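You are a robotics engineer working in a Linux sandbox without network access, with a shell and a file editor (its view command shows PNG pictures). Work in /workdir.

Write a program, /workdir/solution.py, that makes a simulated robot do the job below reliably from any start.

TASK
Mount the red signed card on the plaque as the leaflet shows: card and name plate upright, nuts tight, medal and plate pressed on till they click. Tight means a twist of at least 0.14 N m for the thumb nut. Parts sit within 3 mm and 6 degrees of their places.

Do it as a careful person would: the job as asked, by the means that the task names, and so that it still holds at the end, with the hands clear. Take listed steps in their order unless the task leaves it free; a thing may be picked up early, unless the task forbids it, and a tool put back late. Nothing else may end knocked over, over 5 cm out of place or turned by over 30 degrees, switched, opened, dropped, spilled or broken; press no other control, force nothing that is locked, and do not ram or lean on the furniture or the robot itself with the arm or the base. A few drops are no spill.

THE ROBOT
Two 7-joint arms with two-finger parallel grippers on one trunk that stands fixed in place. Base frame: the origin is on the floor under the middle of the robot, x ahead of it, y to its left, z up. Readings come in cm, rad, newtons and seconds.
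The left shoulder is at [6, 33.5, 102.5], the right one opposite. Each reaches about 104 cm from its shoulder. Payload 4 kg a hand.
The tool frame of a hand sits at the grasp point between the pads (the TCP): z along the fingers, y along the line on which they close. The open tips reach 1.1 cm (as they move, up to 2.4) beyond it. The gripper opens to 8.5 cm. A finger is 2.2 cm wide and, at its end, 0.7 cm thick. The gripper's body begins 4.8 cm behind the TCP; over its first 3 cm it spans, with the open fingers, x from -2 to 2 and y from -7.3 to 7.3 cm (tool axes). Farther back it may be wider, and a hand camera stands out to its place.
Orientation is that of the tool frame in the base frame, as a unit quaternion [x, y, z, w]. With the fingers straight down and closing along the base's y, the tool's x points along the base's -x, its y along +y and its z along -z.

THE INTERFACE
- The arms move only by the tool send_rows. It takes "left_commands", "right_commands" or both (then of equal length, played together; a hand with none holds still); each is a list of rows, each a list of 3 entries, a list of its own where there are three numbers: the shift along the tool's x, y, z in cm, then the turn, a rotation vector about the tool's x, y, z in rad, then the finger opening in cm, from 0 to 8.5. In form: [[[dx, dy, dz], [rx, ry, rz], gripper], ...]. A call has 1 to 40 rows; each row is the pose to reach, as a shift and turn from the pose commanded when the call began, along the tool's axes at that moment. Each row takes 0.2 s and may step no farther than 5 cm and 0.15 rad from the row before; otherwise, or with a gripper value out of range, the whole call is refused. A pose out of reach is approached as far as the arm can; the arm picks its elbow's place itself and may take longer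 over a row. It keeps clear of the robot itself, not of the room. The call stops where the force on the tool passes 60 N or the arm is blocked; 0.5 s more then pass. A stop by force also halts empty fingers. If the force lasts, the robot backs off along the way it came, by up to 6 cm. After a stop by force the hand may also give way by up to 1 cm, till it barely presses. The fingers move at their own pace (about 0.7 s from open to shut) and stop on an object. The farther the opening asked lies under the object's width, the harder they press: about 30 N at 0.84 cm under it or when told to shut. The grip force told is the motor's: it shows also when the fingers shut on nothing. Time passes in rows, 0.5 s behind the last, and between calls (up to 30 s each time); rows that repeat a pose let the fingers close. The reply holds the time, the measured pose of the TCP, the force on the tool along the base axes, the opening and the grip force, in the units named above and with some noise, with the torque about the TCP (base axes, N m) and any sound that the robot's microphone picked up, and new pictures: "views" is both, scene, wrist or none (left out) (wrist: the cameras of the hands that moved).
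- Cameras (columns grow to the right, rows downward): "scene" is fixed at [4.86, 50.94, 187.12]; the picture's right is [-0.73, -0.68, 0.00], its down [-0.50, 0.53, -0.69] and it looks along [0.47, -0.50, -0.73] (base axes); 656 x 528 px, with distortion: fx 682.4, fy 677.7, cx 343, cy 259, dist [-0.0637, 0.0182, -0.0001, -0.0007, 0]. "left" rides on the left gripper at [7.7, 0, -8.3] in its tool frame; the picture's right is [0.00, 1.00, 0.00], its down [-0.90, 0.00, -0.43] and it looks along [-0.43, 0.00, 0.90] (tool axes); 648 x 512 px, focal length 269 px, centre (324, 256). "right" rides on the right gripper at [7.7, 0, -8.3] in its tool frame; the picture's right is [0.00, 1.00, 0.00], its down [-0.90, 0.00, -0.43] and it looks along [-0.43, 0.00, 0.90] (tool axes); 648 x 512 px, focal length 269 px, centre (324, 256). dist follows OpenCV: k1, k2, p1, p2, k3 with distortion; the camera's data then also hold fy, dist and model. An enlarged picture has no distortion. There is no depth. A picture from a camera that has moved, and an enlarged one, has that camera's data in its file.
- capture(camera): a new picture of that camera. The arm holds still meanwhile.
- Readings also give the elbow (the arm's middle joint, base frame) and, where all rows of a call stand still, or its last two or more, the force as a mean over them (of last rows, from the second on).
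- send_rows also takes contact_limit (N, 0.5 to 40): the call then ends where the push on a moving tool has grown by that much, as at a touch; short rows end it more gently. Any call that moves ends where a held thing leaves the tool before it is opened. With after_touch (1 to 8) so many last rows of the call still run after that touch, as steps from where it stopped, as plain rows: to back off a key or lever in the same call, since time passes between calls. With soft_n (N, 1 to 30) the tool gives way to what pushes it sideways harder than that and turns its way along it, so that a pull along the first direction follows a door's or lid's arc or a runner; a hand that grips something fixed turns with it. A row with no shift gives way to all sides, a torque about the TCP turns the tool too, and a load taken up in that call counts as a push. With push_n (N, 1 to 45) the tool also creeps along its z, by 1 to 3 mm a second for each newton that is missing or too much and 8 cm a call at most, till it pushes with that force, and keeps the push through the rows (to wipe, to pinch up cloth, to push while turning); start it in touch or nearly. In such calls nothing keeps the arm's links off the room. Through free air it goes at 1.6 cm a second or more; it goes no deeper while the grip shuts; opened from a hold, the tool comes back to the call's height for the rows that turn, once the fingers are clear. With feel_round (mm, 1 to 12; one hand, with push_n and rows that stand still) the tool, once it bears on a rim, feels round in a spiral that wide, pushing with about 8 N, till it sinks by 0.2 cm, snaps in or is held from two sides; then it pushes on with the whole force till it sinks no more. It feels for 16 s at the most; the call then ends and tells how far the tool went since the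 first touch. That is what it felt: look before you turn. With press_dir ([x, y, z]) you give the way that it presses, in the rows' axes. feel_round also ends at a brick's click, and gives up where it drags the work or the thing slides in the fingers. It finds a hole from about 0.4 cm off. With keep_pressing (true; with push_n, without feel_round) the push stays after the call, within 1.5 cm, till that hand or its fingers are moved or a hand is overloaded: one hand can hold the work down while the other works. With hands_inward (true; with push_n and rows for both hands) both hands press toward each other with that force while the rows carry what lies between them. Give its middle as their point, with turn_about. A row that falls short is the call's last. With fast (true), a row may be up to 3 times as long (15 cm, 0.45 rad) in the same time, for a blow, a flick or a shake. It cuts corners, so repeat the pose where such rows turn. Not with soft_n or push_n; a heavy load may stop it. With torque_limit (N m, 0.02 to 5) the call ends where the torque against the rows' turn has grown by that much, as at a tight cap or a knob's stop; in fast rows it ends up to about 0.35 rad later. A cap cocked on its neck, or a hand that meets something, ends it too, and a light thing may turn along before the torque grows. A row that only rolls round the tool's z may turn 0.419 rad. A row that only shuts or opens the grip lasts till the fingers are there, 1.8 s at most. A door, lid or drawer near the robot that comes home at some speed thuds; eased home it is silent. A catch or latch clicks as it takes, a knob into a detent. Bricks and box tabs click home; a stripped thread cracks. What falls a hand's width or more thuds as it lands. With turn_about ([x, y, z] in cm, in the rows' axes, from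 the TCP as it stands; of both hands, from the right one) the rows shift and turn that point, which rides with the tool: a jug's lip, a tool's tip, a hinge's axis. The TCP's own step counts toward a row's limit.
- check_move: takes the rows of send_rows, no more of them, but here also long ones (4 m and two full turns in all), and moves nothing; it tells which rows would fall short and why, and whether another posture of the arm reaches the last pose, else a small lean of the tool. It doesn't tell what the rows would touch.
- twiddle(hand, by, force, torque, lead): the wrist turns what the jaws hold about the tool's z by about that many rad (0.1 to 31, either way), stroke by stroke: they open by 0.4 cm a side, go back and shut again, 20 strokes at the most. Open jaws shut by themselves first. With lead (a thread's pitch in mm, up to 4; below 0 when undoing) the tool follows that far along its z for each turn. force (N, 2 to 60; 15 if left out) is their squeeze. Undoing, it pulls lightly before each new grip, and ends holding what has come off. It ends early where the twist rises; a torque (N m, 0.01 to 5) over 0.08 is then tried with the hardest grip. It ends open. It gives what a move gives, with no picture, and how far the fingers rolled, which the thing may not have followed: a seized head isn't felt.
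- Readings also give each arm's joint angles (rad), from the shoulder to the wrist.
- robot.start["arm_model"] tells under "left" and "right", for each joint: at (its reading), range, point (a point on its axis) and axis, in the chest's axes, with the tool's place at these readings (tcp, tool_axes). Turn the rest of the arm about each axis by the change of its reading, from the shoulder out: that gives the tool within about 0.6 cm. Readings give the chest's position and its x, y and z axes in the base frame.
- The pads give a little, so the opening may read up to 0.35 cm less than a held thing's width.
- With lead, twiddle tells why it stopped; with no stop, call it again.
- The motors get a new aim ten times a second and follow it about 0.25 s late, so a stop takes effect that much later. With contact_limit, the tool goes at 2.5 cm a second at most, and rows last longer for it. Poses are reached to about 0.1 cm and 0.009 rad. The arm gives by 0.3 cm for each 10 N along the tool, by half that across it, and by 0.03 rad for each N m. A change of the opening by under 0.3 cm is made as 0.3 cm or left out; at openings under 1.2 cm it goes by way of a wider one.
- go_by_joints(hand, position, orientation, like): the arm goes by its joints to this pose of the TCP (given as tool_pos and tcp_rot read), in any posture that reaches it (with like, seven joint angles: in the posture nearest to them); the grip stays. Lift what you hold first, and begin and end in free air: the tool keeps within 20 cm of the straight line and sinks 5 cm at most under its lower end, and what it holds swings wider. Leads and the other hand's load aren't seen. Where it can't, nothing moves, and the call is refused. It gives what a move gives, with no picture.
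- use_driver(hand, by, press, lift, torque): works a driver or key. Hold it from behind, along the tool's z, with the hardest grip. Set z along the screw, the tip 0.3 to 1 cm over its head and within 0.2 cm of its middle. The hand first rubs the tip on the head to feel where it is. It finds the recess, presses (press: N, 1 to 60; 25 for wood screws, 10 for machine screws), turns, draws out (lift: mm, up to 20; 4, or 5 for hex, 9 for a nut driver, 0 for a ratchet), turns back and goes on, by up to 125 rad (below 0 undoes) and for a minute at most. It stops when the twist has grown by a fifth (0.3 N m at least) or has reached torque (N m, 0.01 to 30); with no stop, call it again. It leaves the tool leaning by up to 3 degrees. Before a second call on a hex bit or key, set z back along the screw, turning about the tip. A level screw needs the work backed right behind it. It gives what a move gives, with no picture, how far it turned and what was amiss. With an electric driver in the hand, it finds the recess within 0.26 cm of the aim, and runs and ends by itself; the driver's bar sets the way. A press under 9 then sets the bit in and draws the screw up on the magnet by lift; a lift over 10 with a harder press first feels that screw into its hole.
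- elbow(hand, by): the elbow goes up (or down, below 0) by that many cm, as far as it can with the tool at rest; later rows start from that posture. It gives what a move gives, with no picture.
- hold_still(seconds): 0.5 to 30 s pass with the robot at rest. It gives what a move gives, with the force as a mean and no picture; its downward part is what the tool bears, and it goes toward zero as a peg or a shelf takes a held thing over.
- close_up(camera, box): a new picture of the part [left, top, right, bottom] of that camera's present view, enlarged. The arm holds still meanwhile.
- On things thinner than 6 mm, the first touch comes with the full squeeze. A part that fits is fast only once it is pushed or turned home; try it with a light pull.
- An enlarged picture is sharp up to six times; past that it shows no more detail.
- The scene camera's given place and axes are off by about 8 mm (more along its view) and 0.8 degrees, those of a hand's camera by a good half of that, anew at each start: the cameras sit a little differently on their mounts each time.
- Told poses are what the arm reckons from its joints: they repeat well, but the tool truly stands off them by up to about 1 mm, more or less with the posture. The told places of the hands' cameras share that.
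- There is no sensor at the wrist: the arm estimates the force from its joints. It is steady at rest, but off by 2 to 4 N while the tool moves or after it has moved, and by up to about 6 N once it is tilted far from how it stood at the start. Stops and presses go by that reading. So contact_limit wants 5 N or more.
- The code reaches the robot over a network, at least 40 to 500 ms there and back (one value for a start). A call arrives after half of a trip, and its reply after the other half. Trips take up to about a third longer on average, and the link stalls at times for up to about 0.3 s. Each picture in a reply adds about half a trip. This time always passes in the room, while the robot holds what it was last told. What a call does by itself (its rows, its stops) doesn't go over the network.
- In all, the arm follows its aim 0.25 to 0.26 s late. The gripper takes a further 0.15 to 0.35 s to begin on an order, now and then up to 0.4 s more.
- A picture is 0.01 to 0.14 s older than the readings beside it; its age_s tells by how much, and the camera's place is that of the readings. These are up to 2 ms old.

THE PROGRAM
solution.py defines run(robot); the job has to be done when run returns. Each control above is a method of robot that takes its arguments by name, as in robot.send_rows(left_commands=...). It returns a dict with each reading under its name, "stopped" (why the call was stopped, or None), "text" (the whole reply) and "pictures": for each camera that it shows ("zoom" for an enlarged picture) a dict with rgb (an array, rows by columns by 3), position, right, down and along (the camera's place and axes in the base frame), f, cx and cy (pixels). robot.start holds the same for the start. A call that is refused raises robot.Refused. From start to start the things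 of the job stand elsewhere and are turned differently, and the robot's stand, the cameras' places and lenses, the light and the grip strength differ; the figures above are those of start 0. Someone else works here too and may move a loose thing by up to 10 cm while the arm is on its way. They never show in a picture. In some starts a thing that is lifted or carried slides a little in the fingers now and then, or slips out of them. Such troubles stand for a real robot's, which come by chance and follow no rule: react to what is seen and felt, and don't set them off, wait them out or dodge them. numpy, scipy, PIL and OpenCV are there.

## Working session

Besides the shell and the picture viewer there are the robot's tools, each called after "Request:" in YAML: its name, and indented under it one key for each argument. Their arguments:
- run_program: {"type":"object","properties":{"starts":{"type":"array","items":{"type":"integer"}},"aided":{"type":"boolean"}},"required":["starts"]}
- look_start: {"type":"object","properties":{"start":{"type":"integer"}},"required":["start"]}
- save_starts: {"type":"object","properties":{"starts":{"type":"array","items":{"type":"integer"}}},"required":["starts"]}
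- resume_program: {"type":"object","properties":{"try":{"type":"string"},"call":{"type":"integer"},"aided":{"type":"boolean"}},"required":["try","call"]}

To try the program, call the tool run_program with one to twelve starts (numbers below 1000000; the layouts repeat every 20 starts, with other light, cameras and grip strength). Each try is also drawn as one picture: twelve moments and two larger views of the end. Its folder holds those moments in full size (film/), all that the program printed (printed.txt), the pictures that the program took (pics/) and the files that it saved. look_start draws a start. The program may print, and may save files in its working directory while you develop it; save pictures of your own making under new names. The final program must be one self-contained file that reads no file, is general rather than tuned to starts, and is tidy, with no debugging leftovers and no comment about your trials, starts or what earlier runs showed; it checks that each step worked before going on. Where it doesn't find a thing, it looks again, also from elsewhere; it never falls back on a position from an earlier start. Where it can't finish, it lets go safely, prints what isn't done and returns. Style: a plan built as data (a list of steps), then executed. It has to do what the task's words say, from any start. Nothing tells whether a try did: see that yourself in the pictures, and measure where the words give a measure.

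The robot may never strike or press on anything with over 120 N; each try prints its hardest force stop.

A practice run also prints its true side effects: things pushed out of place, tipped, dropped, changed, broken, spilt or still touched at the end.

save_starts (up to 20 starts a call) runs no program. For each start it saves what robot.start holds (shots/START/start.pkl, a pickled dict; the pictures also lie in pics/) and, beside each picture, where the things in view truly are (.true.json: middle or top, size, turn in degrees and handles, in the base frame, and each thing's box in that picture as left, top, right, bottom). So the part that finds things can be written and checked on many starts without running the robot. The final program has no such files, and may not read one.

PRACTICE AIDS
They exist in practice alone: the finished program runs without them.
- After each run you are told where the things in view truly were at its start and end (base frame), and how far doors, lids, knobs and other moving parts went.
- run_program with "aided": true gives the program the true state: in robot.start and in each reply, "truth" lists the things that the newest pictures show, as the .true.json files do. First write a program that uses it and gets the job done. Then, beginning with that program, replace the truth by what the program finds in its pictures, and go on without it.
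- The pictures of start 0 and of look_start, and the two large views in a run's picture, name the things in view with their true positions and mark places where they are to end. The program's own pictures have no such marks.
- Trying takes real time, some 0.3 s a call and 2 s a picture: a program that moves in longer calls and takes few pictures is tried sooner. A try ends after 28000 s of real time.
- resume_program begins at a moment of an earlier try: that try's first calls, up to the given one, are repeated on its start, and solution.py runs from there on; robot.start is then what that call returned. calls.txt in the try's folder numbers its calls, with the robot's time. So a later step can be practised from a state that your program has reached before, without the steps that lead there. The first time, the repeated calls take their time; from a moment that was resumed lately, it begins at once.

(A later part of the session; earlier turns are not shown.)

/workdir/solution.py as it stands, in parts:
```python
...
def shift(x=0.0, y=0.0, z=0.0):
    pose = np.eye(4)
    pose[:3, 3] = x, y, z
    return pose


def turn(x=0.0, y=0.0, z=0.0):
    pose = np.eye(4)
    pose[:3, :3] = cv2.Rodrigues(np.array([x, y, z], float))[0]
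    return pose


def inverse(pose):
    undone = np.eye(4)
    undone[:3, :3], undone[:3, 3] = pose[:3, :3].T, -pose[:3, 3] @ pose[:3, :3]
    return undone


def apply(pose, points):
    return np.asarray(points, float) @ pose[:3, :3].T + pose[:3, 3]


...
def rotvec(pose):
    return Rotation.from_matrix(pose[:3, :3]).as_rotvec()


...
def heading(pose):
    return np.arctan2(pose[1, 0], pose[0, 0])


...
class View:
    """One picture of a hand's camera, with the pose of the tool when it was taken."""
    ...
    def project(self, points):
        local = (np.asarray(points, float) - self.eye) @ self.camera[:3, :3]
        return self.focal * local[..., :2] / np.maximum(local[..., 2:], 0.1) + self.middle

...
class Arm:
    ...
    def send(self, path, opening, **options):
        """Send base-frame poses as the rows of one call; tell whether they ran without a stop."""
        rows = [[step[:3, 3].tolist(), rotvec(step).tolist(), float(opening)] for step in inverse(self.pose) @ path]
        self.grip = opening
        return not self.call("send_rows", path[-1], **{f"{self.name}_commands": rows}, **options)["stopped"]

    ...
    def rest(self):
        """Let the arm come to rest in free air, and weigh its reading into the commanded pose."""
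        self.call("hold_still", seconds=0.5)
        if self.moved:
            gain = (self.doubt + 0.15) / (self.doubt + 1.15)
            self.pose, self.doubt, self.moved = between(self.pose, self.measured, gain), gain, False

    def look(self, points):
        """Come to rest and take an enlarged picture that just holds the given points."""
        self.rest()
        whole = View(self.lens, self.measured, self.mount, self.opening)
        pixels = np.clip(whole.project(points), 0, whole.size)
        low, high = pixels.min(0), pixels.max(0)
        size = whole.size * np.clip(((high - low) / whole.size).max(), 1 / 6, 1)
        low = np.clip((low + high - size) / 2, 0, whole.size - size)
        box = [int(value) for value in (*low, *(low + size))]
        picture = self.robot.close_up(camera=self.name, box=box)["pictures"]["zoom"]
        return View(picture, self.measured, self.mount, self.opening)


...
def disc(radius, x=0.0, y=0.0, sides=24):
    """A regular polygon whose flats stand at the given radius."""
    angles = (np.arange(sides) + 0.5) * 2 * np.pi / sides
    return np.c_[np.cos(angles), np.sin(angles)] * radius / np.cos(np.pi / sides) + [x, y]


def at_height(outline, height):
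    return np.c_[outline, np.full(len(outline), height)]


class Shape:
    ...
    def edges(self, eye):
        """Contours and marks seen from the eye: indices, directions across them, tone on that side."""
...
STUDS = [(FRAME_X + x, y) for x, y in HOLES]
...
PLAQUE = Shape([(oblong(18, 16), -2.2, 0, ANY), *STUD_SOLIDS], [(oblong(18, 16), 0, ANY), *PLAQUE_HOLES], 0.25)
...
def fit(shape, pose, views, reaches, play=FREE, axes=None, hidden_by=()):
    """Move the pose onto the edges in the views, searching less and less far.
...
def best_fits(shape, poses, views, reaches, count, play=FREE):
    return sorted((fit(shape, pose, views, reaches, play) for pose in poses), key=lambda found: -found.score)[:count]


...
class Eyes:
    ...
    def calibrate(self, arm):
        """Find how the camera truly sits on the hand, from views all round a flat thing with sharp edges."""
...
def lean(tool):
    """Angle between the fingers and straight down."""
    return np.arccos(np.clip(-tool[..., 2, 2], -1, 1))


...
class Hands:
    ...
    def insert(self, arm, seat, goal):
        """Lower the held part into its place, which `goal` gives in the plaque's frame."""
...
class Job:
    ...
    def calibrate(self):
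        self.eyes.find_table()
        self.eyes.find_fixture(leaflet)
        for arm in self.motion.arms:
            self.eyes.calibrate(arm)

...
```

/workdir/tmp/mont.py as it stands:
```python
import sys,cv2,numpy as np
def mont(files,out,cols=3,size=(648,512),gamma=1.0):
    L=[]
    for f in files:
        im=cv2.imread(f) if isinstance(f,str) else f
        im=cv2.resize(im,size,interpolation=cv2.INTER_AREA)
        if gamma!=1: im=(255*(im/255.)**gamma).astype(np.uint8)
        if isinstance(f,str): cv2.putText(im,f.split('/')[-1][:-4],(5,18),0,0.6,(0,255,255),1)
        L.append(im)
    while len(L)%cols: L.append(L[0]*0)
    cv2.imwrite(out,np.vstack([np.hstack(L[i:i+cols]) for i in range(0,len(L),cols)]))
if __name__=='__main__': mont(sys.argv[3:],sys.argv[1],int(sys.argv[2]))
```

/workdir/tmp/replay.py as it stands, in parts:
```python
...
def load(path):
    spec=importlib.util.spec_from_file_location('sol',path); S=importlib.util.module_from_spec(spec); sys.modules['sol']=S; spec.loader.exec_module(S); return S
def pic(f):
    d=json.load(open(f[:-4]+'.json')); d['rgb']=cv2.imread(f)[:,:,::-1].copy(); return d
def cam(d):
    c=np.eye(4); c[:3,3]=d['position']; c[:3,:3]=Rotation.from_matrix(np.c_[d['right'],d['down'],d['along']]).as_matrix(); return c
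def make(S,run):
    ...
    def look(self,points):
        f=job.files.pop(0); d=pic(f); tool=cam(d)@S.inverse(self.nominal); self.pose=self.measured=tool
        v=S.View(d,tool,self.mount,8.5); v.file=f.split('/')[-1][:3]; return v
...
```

View /workdir/tmp/m194.png

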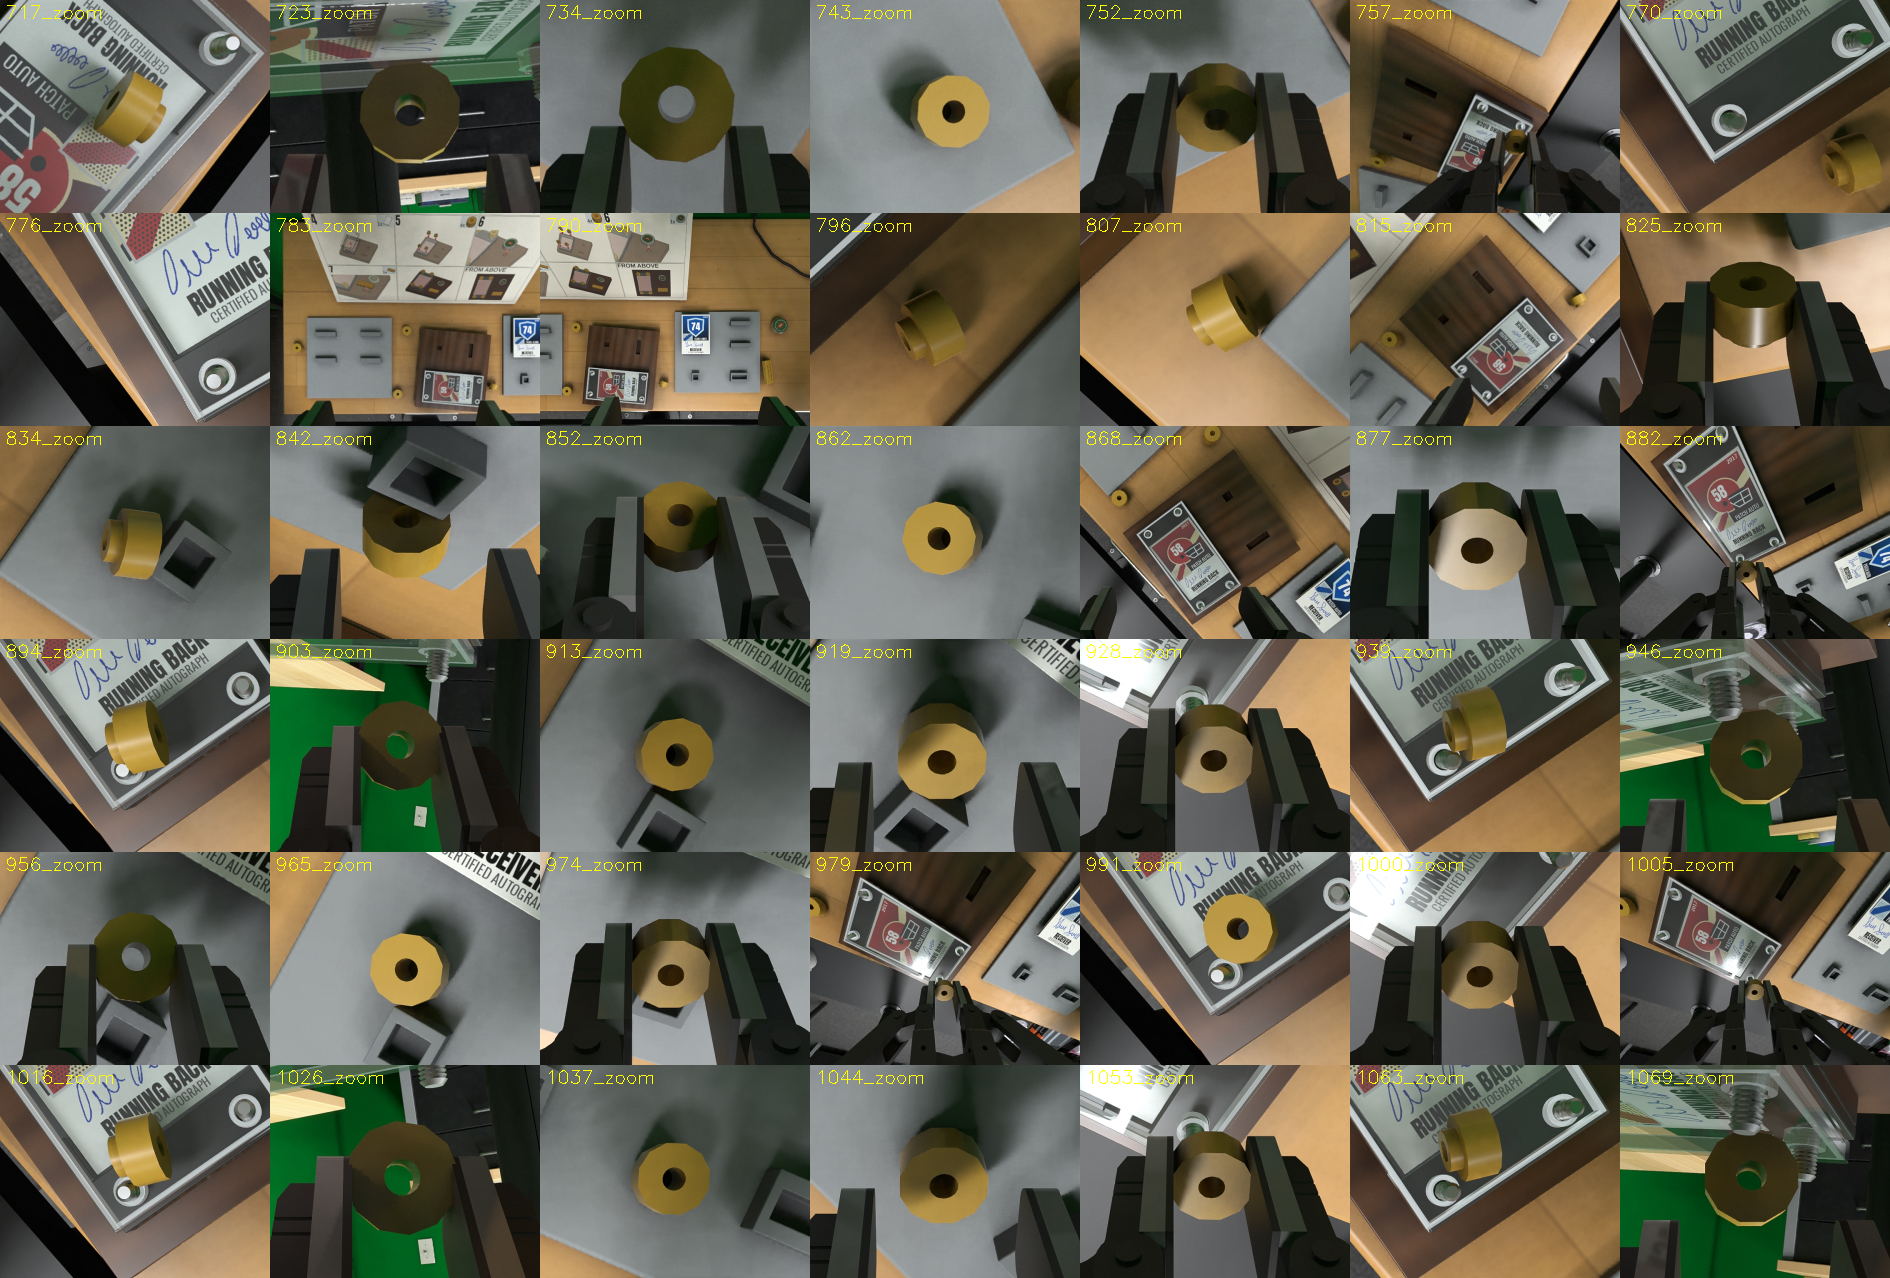

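```bash
cd /workdir; grep -n "^PLAQUE" -A9 solution.py | head -50; grep -n "^def fit" -A62 solution.py; cat > tmp/p194.py <<'E'
import sys,time,glob,numpy as np; sys.path.insert(0,'tmp')
from replay import *
S=load('solution.py'); run='runs/026_start194'; job=make(S,run); allf=list(job.files)
job.calibrate()
pickle.dump([a.mount for a in job.motion.arms],open('tmp/m194.pkl','wb'))
for a in job.motion.arms: print(a.name,np.round((S.inverse(a.nominal)@a.mount)[:3,3],2),np.round(np.degrees(S.rotvec(S.inverse(a.nominal)@a.mount)),2))
for f in allf:
    d=json.load(open(f[:-4]+'.json')); c=cam(d)
    if 116<c[2,3]<121 and d['f']<620 and abs(c[1,3])<12: print(f.split('/')[-1][:-9],np.round(c[:3,3],1),round(d['f']),end=' | ')
E
python tmp/p194.py
```

```text
507:PLAQUE_HOLES = [(oblong(1.1, 1.1, *MEDAL_HOLE), 0, DARK), (oblong(3.3, 0.9, *PLATE_SLOT), 0, DARK)]
508-
509-# From afar the plaque is simply darker than the table; close by, its gloss can make it lighter.
510:PLAQUE_AFAR = Shape([(oblong(18, 16), -2.2, 0, DARK), *STUD_SOLIDS], PLAQUE_HOLES, 0.25)
511:PLAQUE = Shape([(oblong(18, 16), -2.2, 0, ANY), *STUD_SOLIDS], [(oblong(18, 16), 0, ANY), *PLAQUE_HOLES], 0.25)
512-BED = Shape([(oblong(7, 13.2), -1.2, -0.4, ANY)]
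513-            + [(oblong(7, 2.08, 0, y), -0.5, 0, ANY) for y in (-5.56, 5.56)]
514-            + [(oblong(0.25, 1.7, x, y), -0.5, 0, ANY) for x in (-3.375, 3.375) for y in (-3.75, 3.75)],
515-            [(disc(0.35, *hole, sides=16), 0, ANY) for hole in HOLES]
516-            + [(np.array([(-3.2, y), (3.2, y)]), 0, ANY) for y in (-4.52, 4.52)])
517-CARD = Shape([(oblong(6.35, 8.89), -0.3, 0, None)],
518-             [(oblong(6.35, 8.89), 0, LIGHT), (oblong(5.84, 5.58, 0, 1.395), 0, DARK)])
519-COVER = Shape([(oblong(0.16, 13.04, x), -0.52, -0.08, LIGHT) for x in (-3.37, 3.37)]
520-              + [(oblong(6.9, 0.16, 0, y), -0.52, -0.08, LIGHT) for y in (-6.44, 6.44)]
724:def fit(shape, pose, views, reaches, play=FREE, axes=None, hidden_by=()):
725-    """Move the pose onto the edges in the views, searching less and less far.
726-
727-    `play` tells how freely it may shift along and turn about the given axes (the base frame's).
728-    The cameras stand a little off their told places, so the views need not agree exactly.
729-    """
730-    frame, ways = placed(np.eye(4) if axes is None else axes, pose[:3, 3]), discords(pose, views)
731-    stiffness = np.diag((0.05 / np.r_[play, np.full(ways[0].shape[1], DISCORD)]) ** 2)
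732-    held, change, score = inverse(frame) @ pose, np.zeros(len(stiffness)), 0.0
733-    for reach in reaches:
734-        found = [find_edges(shape, shift(*way @ change[6:]) @ pose, view, reach, hidden_by)
735-                 for view, way in zip(views, ways)]
736-        points, across, offsets, clarity = map(np.concatenate, zip(*found))
737-        if len(points) < 12:
738-            return Fit(pose, 0.0)
739-        across = across @ frame[:3, :3]
740-        levers = np.c_[across, np.cross((apply(pose, points) - pose[:3, 3]) @ frame[:3, :3], across),
741-                       np.vstack([edges[1] @ way for edges, way in zip(found, ways)])]
742-        step = np.zeros(len(change))
743-        for slack in (1.0, 0.6, 0.4, 0.3, 0.3):
744-            weights = clarity ** 2 / (1 + ((offsets - levers @ step) / (slack * reach)) ** 2) ** 2
745-            step = np.linalg.solve(levers.T * weights @ levers + stiffness,
746-                                   levers.T * weights @ offsets - stiffness @ change)
747-        change += step
748-        pose = frame @ nudge(change) @ held
749-        score = np.mean(clarity * np.exp(-((offsets - levers @ step) / (0.6 * reach)) ** 2))
750-    return Fit(pose, score)
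751-
752-
753-# ---------------------------------------------------------------------------------------------
754-# Finding things in pictures
755-# ---------------------------------------------------------------------------------------------
756-
757-def ramp(values, none, full):
758-    return np.clip((values - none) / (full - none), 0, 1)
759-
760-
761-def look_of(image, valid, scale):
762-    """Per pixel: how much it has of each colour, and the doubled direction of its edges."""
763-    image = image.astype(np.float32) / 255
764-    hue, purity, light = cv2.split(cv2.cvtColor(cv2.GaussianBlur(image, (0, 0), 0.6), cv2.COLOR_RGB2HSV))
765-    hue = (hue + 60) % 360 - 60
766-    plain = ramp(purity, 0.32, 0.2)
767-    grey = image.mean(2)
768-    around = cv2.morphologyEx(grey, cv2.MORPH_OPEN, np.ones((2 * int(0.3 * scale) + 3,) * 2, np.uint8))
769-    layers = {
770-        "yellow": ramp(hue, 30, 50) * ramp(hue, 64, 56) * ramp(purity, 0.15, 0.35) * ramp(light, 0.2, 0.35),
771-        "wood": ramp(hue, 24, 29) * ramp(hue, 62, 52) * ramp(purity, 0.2, 0.3) * ramp(light, 0.12, 0.22),
772-        "walnut": ramp(hue, 0, 8) * ramp(hue, 33, 28) * ramp(purity, 0.1, 0.25) * ramp(light, 0.62, 0.5),
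773-        "red": ramp(abs(hue), 27, 19) * ramp(purity, 0.35, 0.55),
774-        "green": ramp(abs(hue - 130), 50, 35) * ramp(purity, 0.12, 0.3) * ramp(light, 0.08, 0.16),
775-        "blue": ramp(abs(hue - 215), 30, 20) * ramp(purity, 0.3, 0.5),
776-        "black": ramp(light, 0.38, 0.28) * ramp(purity, 0.55, 0.35),
777-        "grey": plain,
778-        "white": plain * ramp(light, 0.5, 0.7),
779-        "line": plain * ramp((grey - around) / (around + 0.15), 0.03, 0.15),
780-    }
781-    logs = np.log(image + 0.1)
782-    slopes = cv2.Sobel(logs, -1, 1, 0) + 1j * cv2.Sobel(logs, -1, 0, 1)
783-    edges = (slopes ** 2).sum(2) / ((abs(slopes) ** 2).sum(2) + 0.3)
784-    layers["cos"], layers["sin"] = edges.real, edges.imag
785-    valid = cv2.erode(valid.astype(np.uint8), np.ones((3, 3), np.uint8))
786-    return {name: (layer * valid).astype(np.float32) for name, layer in layers.items()}
left [ 0.06 -0.08  0.03] [-0.43  0.59 -0.13]
right [-0.95 -0.03 -0.4 ] [-0.06 -0.01  0.08]
074 [ 41.2   4.4 116.8] 427 | 078 [ 31.2  -4.5 116.7] 424 | 190 [ 31.6  -4.  119. ] 423 | 193 [ 41.3   5.1 119. ] 428 | 196 [ 37.    4.6 117.3] 552 | 199 [ 28.   -2.8 117.4] 550 | 204 [ 42.   -4.3 118.8] 427 | 207 [ 32.2   4.5 118.7] 427 | 242 [ 31.5  -3.8 119.1] 426 | 245 [ 41.3   5.2 119.1] 430 | 271 [ 31.6  -3.9 119. ] 424 | 274 [ 41.4   5.3 119.1] 428 | 305 [ 31.6  -3.8 119. ] 424 | 308 [ 41.5   5.1 119. ] 427 | 338 [ 31.6  -3.9 119.1] 426 | 341 [ 41.5   5.2 119. ] 428 | 372 [ 31.6  -3.7 119. ] 426 | 375 [ 41.6   5.4 119. ] 427 | 405 [ 31.7  -3.5 119.1] 426 | 408 [ 41.4   5.6 119.1] 430 | 449 [ 31.8  -3.6 119.1] 426 | 452 [ 41.5   5.5 119.1] 428 | 455 [ 37.2   5.2 117.9] 554 | 458 [ 28.1  -2.3 118. ] 550 | 461 [ 28.2  -2.2 118. ] 551 | 464 [ 37.2   5.2 118. ] 556 | 515 [ 45.9   4.8 117. ]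 554 | 518 [ 38.   -3.8 116.9] 550 | 522 [ 42.4  -4.1 118.7] 428 | 525 [ 32.5   4.7 118.7] 427 | 528 [ 38.7   4.  116.5] 554 | 531 [ 46.7  -4.4 116.5] 556 | 569 [ 45.7   4.8 116.8] 559 | 572 [ 37.8  -3.8 116.7] 554 | 575 [ 31.8  -3.6 119. ] 426 | 578 [ 41.5   5.5 119. ] 430 | 603 [ 31.6  -3.4 119.1] 427 | 606 [ 41.4   5.6 119. ] 430 | 609 [ 37.2   5.2 117.9] 554 | 612 [ 28.   -2.2 117.9] 550 | 654 [ 41.5   5.7 119. ] 428 | 657 [ 31.7  -3.5 119.1] 426 | 811 [ 41.3   5.5 119. ] 428 | 815 [ 31.6  -3.6 119. ] 424 | 865 [ 42.4  -4.1 118.8] 429 | 868 [ 32.4   4.8 118.8] 427 | 
```

```bash
cd /workdir; cat > tmp/p194b.py <<'E'
import sys,time,glob,numpy as np; sys.path.insert(0,'tmp')
from replay import *
S=load(sys.argv[1]); run='runs/026_start194'; job=make(S,run)
for a,m in zip(job.motion.arms,pickle.load(open('tmp/m194.pkl','rb'))): a.mount=m
L,R=job.motion.arms
def views(arm,*ns):
    job.files=[f'{run}/pics/{n:03d}_zoom.png' for n in ns]; return [arm.look(None) for n in ns]
def s(f): return '%s %.1f %.2f'%(np.round(f.pose[:3,3],2),np.degrees(S.heading(f.pose)),f.score)
pairs=[(L,74,78),(L,190,193),(R,204,207),(L,242,245),(L,271,274),(L,305,308),(L,338,341),(L,372,375),(L,405,408),(L,449,452),(R,522,525),(L,575,578),(L,603,606),(L,654,657),(L,811,815),(R,865,868)]
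pose=S.shift(36.5,.3,95.2)@S.turn(z=np.radians(-3)); true=S.shift(36.1,.9,95.2)@S.turn(z=np.radians(-5))
tiles=[]
for arm,*ns in pairs:
    V=views(arm,*ns)
    f=S.fit(S.PLAQUE,pose,V,(0.3,0.2,*S.FINE),S.LEVEL); pose=f.pose
    alts=S.best_fits(S.PLAQUE,[S.shift(x,y,z)@true for x in(-.4,0,.4) for y in (-.4,0,.4) for z in (0,)],V,(0.3,0.2,*S.FINE),9,S.LEVEL)
    print(arm.name,ns,'tracked',s(f),'| best',s(alts[0]),'| worst',s(alts[-1]),flush=True)
    if ns[0] in (654,865):
        for v in V:
            im=v.rgb[:,:,::-1].copy()
            for p in v.project(S.apply(f.pose,S.PLAQUE.points[S.PLAQUE.edges(S.apply(S.inverse(f.pose),v.eye))[0]])): cv2.circle(im,tuple(np.round(p*8).astype(int)),6,(0,255,0),-1,shift=3)
            tiles.append(im)
cv2.imwrite('tmp/o194.png',np.vstack([np.hstack(tiles[:2]),np.hstack(tiles[2:])]))
E
python tmp/p194b.py solution.py
```

```text
left [74, 78] tracked [36.41  0.49 95.22] -3.1 0.47 | best [36.41  0.49 95.22] -3.1 0.47 | worst [35.59  1.26 95.11] -4.6 0.09
left [190, 193] tracked [36.39  0.75 95.2 ] -3.9 0.37 | best [35.82  0.78 95.22] -4.0 0.51 | worst [36.57  1.26 94.72] -4.5 0.10
right [204, 207] tracked [36.06  0.63 95.21] -4.0 0.73 | best [36.06  0.63 95.21] -4.0 0.73 | worst [36.12  1.5  95.22] -4.0 0.32
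left [242, 245] tracked [35.83  0.77 95.22] -4.0 0.41 | best [35.83  0.77 95.22] -4.0 0.41 | worst [36.61  1.22 94.75] -4.6 0.10
left [271, 274] tracked [36.03  0.69 95.21] -4.4 0.52 | best [36.03  0.69 95.2 ] -4.4 0.52 | worst [36.66  1.31 94.92] -4.3 0.12
left [305, 308] tracked [35.88  0.73 95.22] -4.3 0.51 | best [35.88  0.73 95.22] -4.3 0.51 | worst [36.56  1.31 94.97] -4.1 0.11
left [338, 341] tracked [35.91  0.93 95.23] -5.0 0.48 | best [35.91  0.93 95.23] -5.0 0.48 | worst [35.89  0.39 95.17] -5.0 0.28
left [372, 375] tracked [35.95  1.06 95.22] -5.5 0.51 | best [35.95  1.06 95.22] -5.5 0.51 | worst [36.53  0.46 94.89] -5.6 0.10
left [405, 408] tracked [35.94  1.05 95.24] -5.2 0.47 | best [35.94  1.05 95.24] -5.2 0.46 | worst [36.56  0.45 94.87] -4.9 0.11
left [449, 452] tracked [35.94  1.06 95.21] -5.2 0.52 | best [35.94  1.06 95.2 ] -5.2 0.51 | worst [36.51  0.54 95.18] -5.2 0.15
right [522, 525] tracked [36.15  0.9  95.23] -5.2 0.64 | best [36.15  0.9  95.23] -5.2 0.64 | worst [36.33  1.08 95.53] -5.3 0.33
left [575, 578] tracked [35.97  1.08 95.24] -5.3 0.50 | best [35.96  1.07 95.23] -5.3 0.50 | worst [36.51  0.53 94.98] -5.4 0.17
left [603, 606] tracked [35.95  1.08 95.21] -5.3 0.52 | best [35.95  1.08 95.21] -5.3 0.52 | worst [36.47  0.48 95.24] -5.5 0.16
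left [654, 657] tracked [35.97  1.09 95.2 ] -5.3 0.56 | best [35.97  1.09 95.2 ] -5.3 0.55 | worst [36.51  0.48 95.27] -5.4 0.16
left [811, 815] tracked [35.93  1.05 95.23] -5.3 0.51 | best [35.93  1.05 95.23] -5.3 0.50 | worst [36.5   0.45 95.31] -5.4 0.15
right [865, 868] tracked [36.13  0.9  95.21] -5.3 0.67 | best [36.13  0.9  95.22] -5.3 0.68 | worst [35.92  0.67 95.07] -2.9 0.15
```

View /workdir/tmp/o194.png

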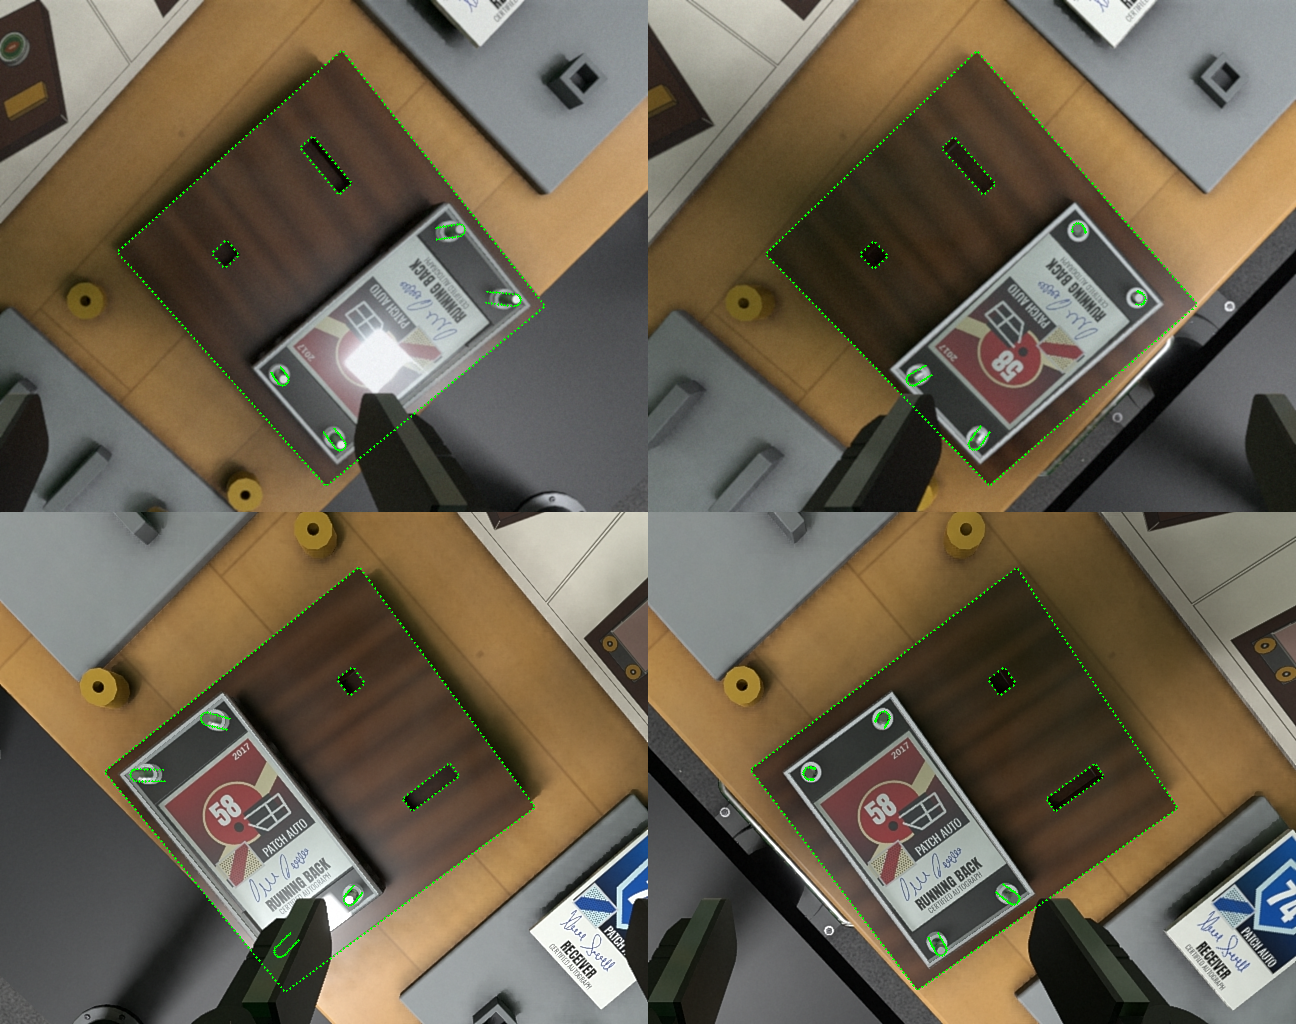

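```bash
cd /workdir; for n in 648 709 831 878 926 951 1000; do sed -n "$((n-9)),$((n+1))p" runs/026_start194/calls.txt | awk '{printf "%s:%s ", $2,$4}' | sed 's/send_rows/sr/g; s/hold_still/hs/g; s/close_up/cu/g'; echo; done; echo; for r in 026_start214 025_start194; do for n in $(grep twiddle runs/$r/calls.txt | cut -d' ' -f1); do sed -n "$((n-6)),$((n+1))p" runs/$r/calls.txt | awk '{printf "%s:%s ", $2,$4}' | sed 's/send_rows/sr/g; s/hold_still/hs/g; s/close_up/cu/g'; echo; done; echo; done; grep -n "^def calibration" -A36 solution.py
cat > tmp/calall.py <<'E'
import sys,time,glob,numpy as np; sys.path.insert(0,'tmp')
from replay import *
S=load(sys.argv[1])
for run in sys.argv[2:]:
    job=make(S,run); cal=S.calibration
    def c(kind,views,point):
        r=cal(kind,views,point); print(run[-12:],kind.name,np.round(r[0][:3,3],2),np.round(np.degrees(S.rotvec(r[0])),2),'score %.2f sure %.2f'%(r[1],kind.sure),flush=True); return r
    S.calibration=c; job.calibrate(); S.calibration=cal
E
(python tmp/calall.py solution.py runs/026_start194 runs/026_start214 > tmp/r1.txt 2>&1 & python tmp/calall.py solution.py runs/025_start194 runs/026_start206 > tmp/r2.txt 2>&1; wait); cat tmp/r1.txt tmp/r2.txt
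```

```text
1219.8:cu 1224.3:sr 1225.4:hs 1225.5:cu 1227.1:hs 1227.2:cu 1228.4:sr 1229.5:hs 1232.3:sr 1253.8:twiddle 1254.8:sr 
1352.4:cu 1356.8:sr 1357.9:hs 1358.0:cu 1359.7:hs 1359.8:cu 1361.0:sr 1362.1:hs 1364.8:sr 1386.1:twiddle 1387.1:sr 
1603.1:cu 1607.9:sr 1609.0:hs 1609.1:cu 1610.6:hs 1610.7:cu 1611.9:sr 1613.0:hs 1615.7:sr 1637.4:twiddle 1638.9:sr 
1703.3:cu 1707.0:sr 1708.1:hs 1708.2:cu 1709.8:hs 1709.9:cu 1711.1:sr 1712.2:hs 1714.9:sr 1735.9:twiddle 1737.5:sr 
1804.0:cu 1807.4:sr 1808.5:hs 1808.6:cu 1810.2:hs 1810.3:cu 1811.6:sr 1812.7:hs 1815.6:sr 1837.2:twiddle 1838.2:sr 
1863.8:cu 1865.3:sr 1866.4:hs 1866.5:cu 1868.1:hs 1868.2:cu 1869.4:sr 1870.5:hs 1873.3:sr 1894.1:twiddle 1895.7:sr 
1965.1:cu 1969.2:sr 1970.3:hs 1970.5:cu 1972.1:hs 1972.2:cu 1973.4:sr 1974.5:hs 1977.2:sr 1998.4:twiddle 2000.2:sr 

530.0:cu 531.8:hs 532.1:cu 533.7:sr 535.1:hs 537.8:sr 600.3:twiddle 671.0:twiddle 
531.8:hs 532.1:cu 533.7:sr 535.1:hs 537.8:sr 600.3:twiddle 671.0:twiddle 711.3:twiddle 
532.1:cu 533.7:sr 535.1:hs 537.8:sr 600.3:twiddle 671.0:twiddle 711.3:twiddle 712.5:sr 
763.7:cu 765.5:hs 765.9:cu 767.4:sr 768.8:hs 771.6:sr 834.4:twiddle 905.7:twiddle 
765.5:hs 765.9:cu 767.4:sr 768.8:hs 771.6:sr 834.4:twiddle 905.7:twiddle 945.4:twiddle 
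765.9:cu 767.4:sr 768.8:hs 771.6:sr 834.4:twiddle 905.7:twiddle 945.4:twiddle 946.7:sr 
1006.9:cu 1009.0:hs 1009.4:cu 1011.0:sr 1012.3:hs 1015.3:sr 1077.6:twiddle 1148.9:twiddle 
1009.0:hs 1009.4:cu 1011.0:sr 1012.3:hs 1015.3:sr 1077.6:twiddle 1148.9:twiddle 1188.8:twiddle 
1009.4:cu 1011.0:sr 1012.3:hs 1015.3:sr 1077.6:twiddle 1148.9:twiddle 1188.8:twiddle 1190.0:sr 
1250.2:cu 1252.3:hs 1252.6:cu 1254.2:sr 1255.6:hs 1258.5:sr 1327.5:twiddle 1398.8:twiddle 
1252.3:hs 1252.6:cu 1254.2:sr 1255.6:hs 1258.5:sr 1327.5:twiddle 1398.8:twiddle 1446.6:twiddle 
1252.6:cu 1254.2:sr 1255.6:hs 1258.5:sr 1327.5:twiddle 1398.8:twiddle 1446.6:twiddle 1447.8:sr 

520.6:cu 522.2:hs 522.3:cu 523.5:sr 524.6:hs 527.4:sr 596.5:twiddle 667.5:twiddle 
522.2:hs 522.3:cu 523.5:sr 524.6:hs 527.4:sr 596.5:twiddle 667.5:twiddle 707.1:twiddle 
522.3:cu 523.5:sr 524.6:hs 527.4:sr 596.5:twiddle 667.5:twiddle 707.1:twiddle 708.1:sr 
750.7:cu 752.4:hs 752.5:cu 753.6:sr 754.7:hs 757.1:sr 819.9:twiddle 891.5:twiddle 
752.4:hs 752.5:cu 753.6:sr 754.7:hs 757.1:sr 819.9:twiddle 891.5:twiddle 931.6:twiddle 
752.5:cu 753.6:sr 754.7:hs 757.1:sr 819.9:twiddle 891.5:twiddle 931.6:twiddle 932.6:sr 
981.8:cu 983.3:hs 983.4:cu 984.6:sr 985.7:hs 988.2:sr 1050.8:twiddle 1123.0:twiddle 
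983.3:hs 983.4:cu 984.6:sr 985.7:hs 988.2:sr 1050.8:twiddle 1123.0:twiddle 1163.9:twiddle 
983.4:cu 984.6:sr 985.7:hs 988.2:sr 1050.8:twiddle 1123.0:twiddle 1163.9:twiddle 1164.9:sr 
1217.0:cu 1218.6:hs 1218.7:cu 1219.9:sr 1221.0:hs 1223.9:sr 1292.8:twiddle 1358.9:twiddle 
1218.6:hs 1218.7:cu 1219.9:sr 1221.0:hs 1223.9:sr 1292.8:twiddle 1358.9:twiddle 1434.9:twiddle 
1218.7:cu 1219.9:sr 1221.0:hs 1223.9:sr 1292.8:twiddle 1358.9:twiddle 1434.9:twiddle 1435.9:sr 

911:def calibration(kind, views, near):
912-    """The change of the camera's mount that makes all views show the thing in one place."""
913-    found, _ = measure(kind, views[1:2], near)
914-    if found.score < 0.6 * kind.sure:
915-        return np.eye(4), 0.0
916-    poses = [sweep(kind, view, found.pose[:3, 3], (3.0, 3.0))[0].pose for view in views]
917-    poses = [fit(kind.shape, pose, [view], (0.4, 0.3, 0.2, 0.12), LEVEL).pose for pose, view in zip(poses, views)]
918-    for index, pose in enumerate(poses):
919-        poses[index] = pose @ turn(z=np.pi * round(wrap(heading(poses[0]) - heading(pose)) / np.pi))
920-    anchor, change = poses[0], np.zeros(12)
921-    for reach in (0.12, 0.08, 0.05):
922-        sights = []
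923-        for pose, view in zip(poses, views):
924-            pose = fit(kind.shape, pose, [view], (reach, reach)).pose
925-            points, across, offsets, clarity = find_edges(kind.shape, pose, view, reach)
926-            local = inverse(view.camera)
927-            normals = across @ local[:3, :3].T
928-            heights = np.sum(normals * apply(local @ pose, points), 1) + offsets
929-            sights.append((local, points, normals, heights, clarity / (1 + (2 * offsets / reach) ** 2)))
930-
931-        def misses(x):
932-            pose, mount = anchor @ nudge(x[6:]), inverse(nudge(x[:6]))
933-            return np.concatenate([weights * (np.sum(normals * apply(mount @ local @ pose, points), 1) - heights)
934-                                   for local, points, normals, heights, weights in sights])
935-
936-        change = least_squares(misses, change, loss="soft_l1", f_scale=0.01, x_scale=[1, 1, 1, 0.05, 0.05, 0.05] * 2).x
937-        pose, correction = anchor @ nudge(change[6:]), nudge(change[:6])
938-        poses = [view.camera @ inverse(view.camera @ correction) @ pose for view in views]
939-    return correction, min(fit(kind.shape, pose, [view], (0.08,), FIXED).score for pose, view in zip(poses, views))
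940-
941-
942-# ---------------------------------------------------------------------------------------------
943-# What is on the table, and how the hands get about in it
944-# ---------------------------------------------------------------------------------------------
945-
946-@dataclass(eq=False)
947-class Thing:
026_start194 cover [ 0.06 -0.08  0.03] [-0.43  0.59 -0.13] score 0.55 sure 0.34
026_start194 red card [-0.95 -0.03 -0.4 ] [-0.06 -0.01  0.08] score 0.84 sure 0.45
026_start214 cover [ 0.23 -0.27  0.21] [-0.19  0.34 -0.4 ] score 0.55 sure 0.34
026_start214 red card [-0.08  0.13  0.51] [ 0.25 -0.09 -0.28] score 0.84 sure 0.45
025_start194 cover [ 0.03 -0.02  0.  ] [-0.28  0.65 -0.09] score 0.56 sure 0.34
025_start194 red card [-0.91  0.01 -0.42] [-0.02 -0.14  0.01] score 0.76 sure 0.45
026_start206 cover [ 0.17 -0.03 -0.9 ] [ 0.01  0.15 -0.13] score 0.61 sure 0.34
026_start206 red card [0.23 0.17 0.07] [-0.36 -0.32  0.03] score 0.84 sure 0.45
```

```bash
cd /workdir; ls runs/026_start194/pics | grep png | sort -n | awk -F_ '($1>=640&&$1<=720)||($1>=860&&$1<=1010){printf "%s ",$1}'; cat > tmp/p194c.py <<'E'
import sys,time,glob,numpy as np; sys.path.insert(0,'tmp')
from replay import *
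S=load(sys.argv[1]); run='runs/026_start194'; job=make(S,run); allf=list(job.files)
for a,m in zip(job.motion.arms,pickle.load(open('tmp/m194.pkl','rb'))): a.mount=m
L,R=job.motion.arms
def views(arm,*ns):
    job.files=[f'{run}/pics/{n:03d}_zoom.png' for n in ns]; return [arm.look(None) for n in ns]
def s(f): return '%s %.1f %.2f'%(np.round(f.pose[:3,3],2),np.degrees(S.heading(f.pose)),f.score)
nums=[int(f.split('/')[-1].split('_')[0]) for f in allf]
true=S.shift(36.1,.9,95.2)@S.turn(z=np.radians(-5.3)); tiles=[]
for arm,pair,lo,hi in ((L,(654,657),658,810),(R,(865,868),869,1100)):
    V=views(arm,*pair); f=S.fit(S.PLAQUE,true,V,(0.3,0.2,*S.FINE),S.LEVEL); pose=f.pose
    hid=[(S.BED,pose@S.shift(S.FRAME_X,0,1.2)),(S.COVER,pose@S.shift(S.FRAME_X,0,1.8)),(S.CARD,pose@S.shift(S.FRAME_X,0,1.1))]
    print(arm.name,'base',s(f),'stud',np.round(S.apply(pose,[*S.STUDS[0],2.5]),2))
    for n in nums:
        if lo<=n<=hi:
            v=views(arm,n)[0]; tip=v.tool[:3,3]
            if np.linalg.norm(tip[:2]-S.apply(pose,[*S.STUDS[0],0])[:2])<1 and v.focal<600:
                v=S.View(pic(f'{run}/pics/{n:03d}_zoom.png'),v.tool,arm.mount,2.0)
                g=S.fit(S.PLAQUE,pose,V+[v],S.FINE,S.LEVEL,hidden_by=hid); own=S.fit(S.PLAQUE,pose,[v],S.FINE,S.SLIDING,hidden_by=hid)
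                pose=g.pose; stud=S.apply(pose,[*S.STUDS[0],2.5])
                print(n,'joint',s(g),'own',s(own),'stud',np.round(stud,2),'tcp',np.round(tip,2),'lean %.3f'%S.lean(v.tool))
                k=nums[nums.index(n)-1]; w=views(arm,k)[0]
                im=w.rgb[:,:,::-1].copy()
                for p in w.project(S.apply(pose,S.at_height(S.disc(.18,*S.STUDS[0]),2.5))): cv2.circle(im,tuple(np.round(p*8).astype(int)),8,(0,0,255),-1,shift=3)
                for z in (2.1,1.1):
                  for p in w.project(S.apply(w.tool,S.at_height(S.disc(.3),z))): cv2.circle(im,tuple(np.round(p*8).astype(int)),8,(0,255,0),-1,shift=3)
                cv2.putText(im,str(k),(5,25),0,.8,(0,255,255),2); tiles.append(im)
from mont import mont
mont(tiles,'tmp/o194.png',cols=4,size=(486,384))
E
python tmp/p194c.py solution.py
```

```text
641 644 648 651 654 657 660 667 671 677 680 683 689 692 694 704 707 710 713 717 720 862 865 868 871 877 880 882 891 894 897 903 907 913 916 919 925 928 930 939 942 946 952 956 962 965 968 974 977 979 988 991 994 1000 1003 1005 left base [35.97  1.09 95.2 ] -5.3 0.55 stud [29.17 -4.01 97.7 ]
694 joint [35.99  1.08 95.22] -5.3 0.54 own [36.03  1.09 95.2 ] -5.3 0.46 stud [29.19 -4.01 97.72] tcp [ 29.83  -4.09 101.92] lean 0.005
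757 joint [35.99  1.08 95.19] -5.3 0.58 own [36.01  1.04 95.22] -5.5 0.52 stud [29.19 -4.02 97.7 ] tcp [ 29.79  -4.09 102.02] lean 0.009
right base [36.13  0.9  95.22] -5.3 0.68 stud [29.33 -4.19 97.72]
882 joint [36.12  0.9  95.22] -5.3 0.69 own [36.11  0.89 95.22] -5.3 0.60 stud [29.32 -4.19 97.71] tcp [ 29.98  -4.25 101.87] lean 0.008
930 joint [36.12  0.9  95.21] -5.3 0.72 own [36.11  0.89 95.22] -5.3 0.74 stud [29.32 -4.19 97.71] tcp [ 29.98  -4.27 101.8 ] lean 0.010
979 joint [36.12  0.88 95.22] -5.3 0.72 own [36.11  0.86 95.21] -5.4 0.73 stud [29.32 -4.2  97.72] tcp [ 29.98  -4.23 101.99] lean 0.011
1005 joint [36.13  0.9  95.22] -5.3 0.72 own [36.13  0.89 95.22] -5.3 0.73 stud [29.32 -4.19 97.71] tcp [ 29.95  -4.27 101.91] lean 0.010
1055 joint [36.12  0.89 95.22] -5.3 0.72 own [36.12  0.88 95.22] -5.3 0.73 stud [29.32 -4.2  97.71] tcp [ 29.96  -4.25 101.85] lean 0.007
```

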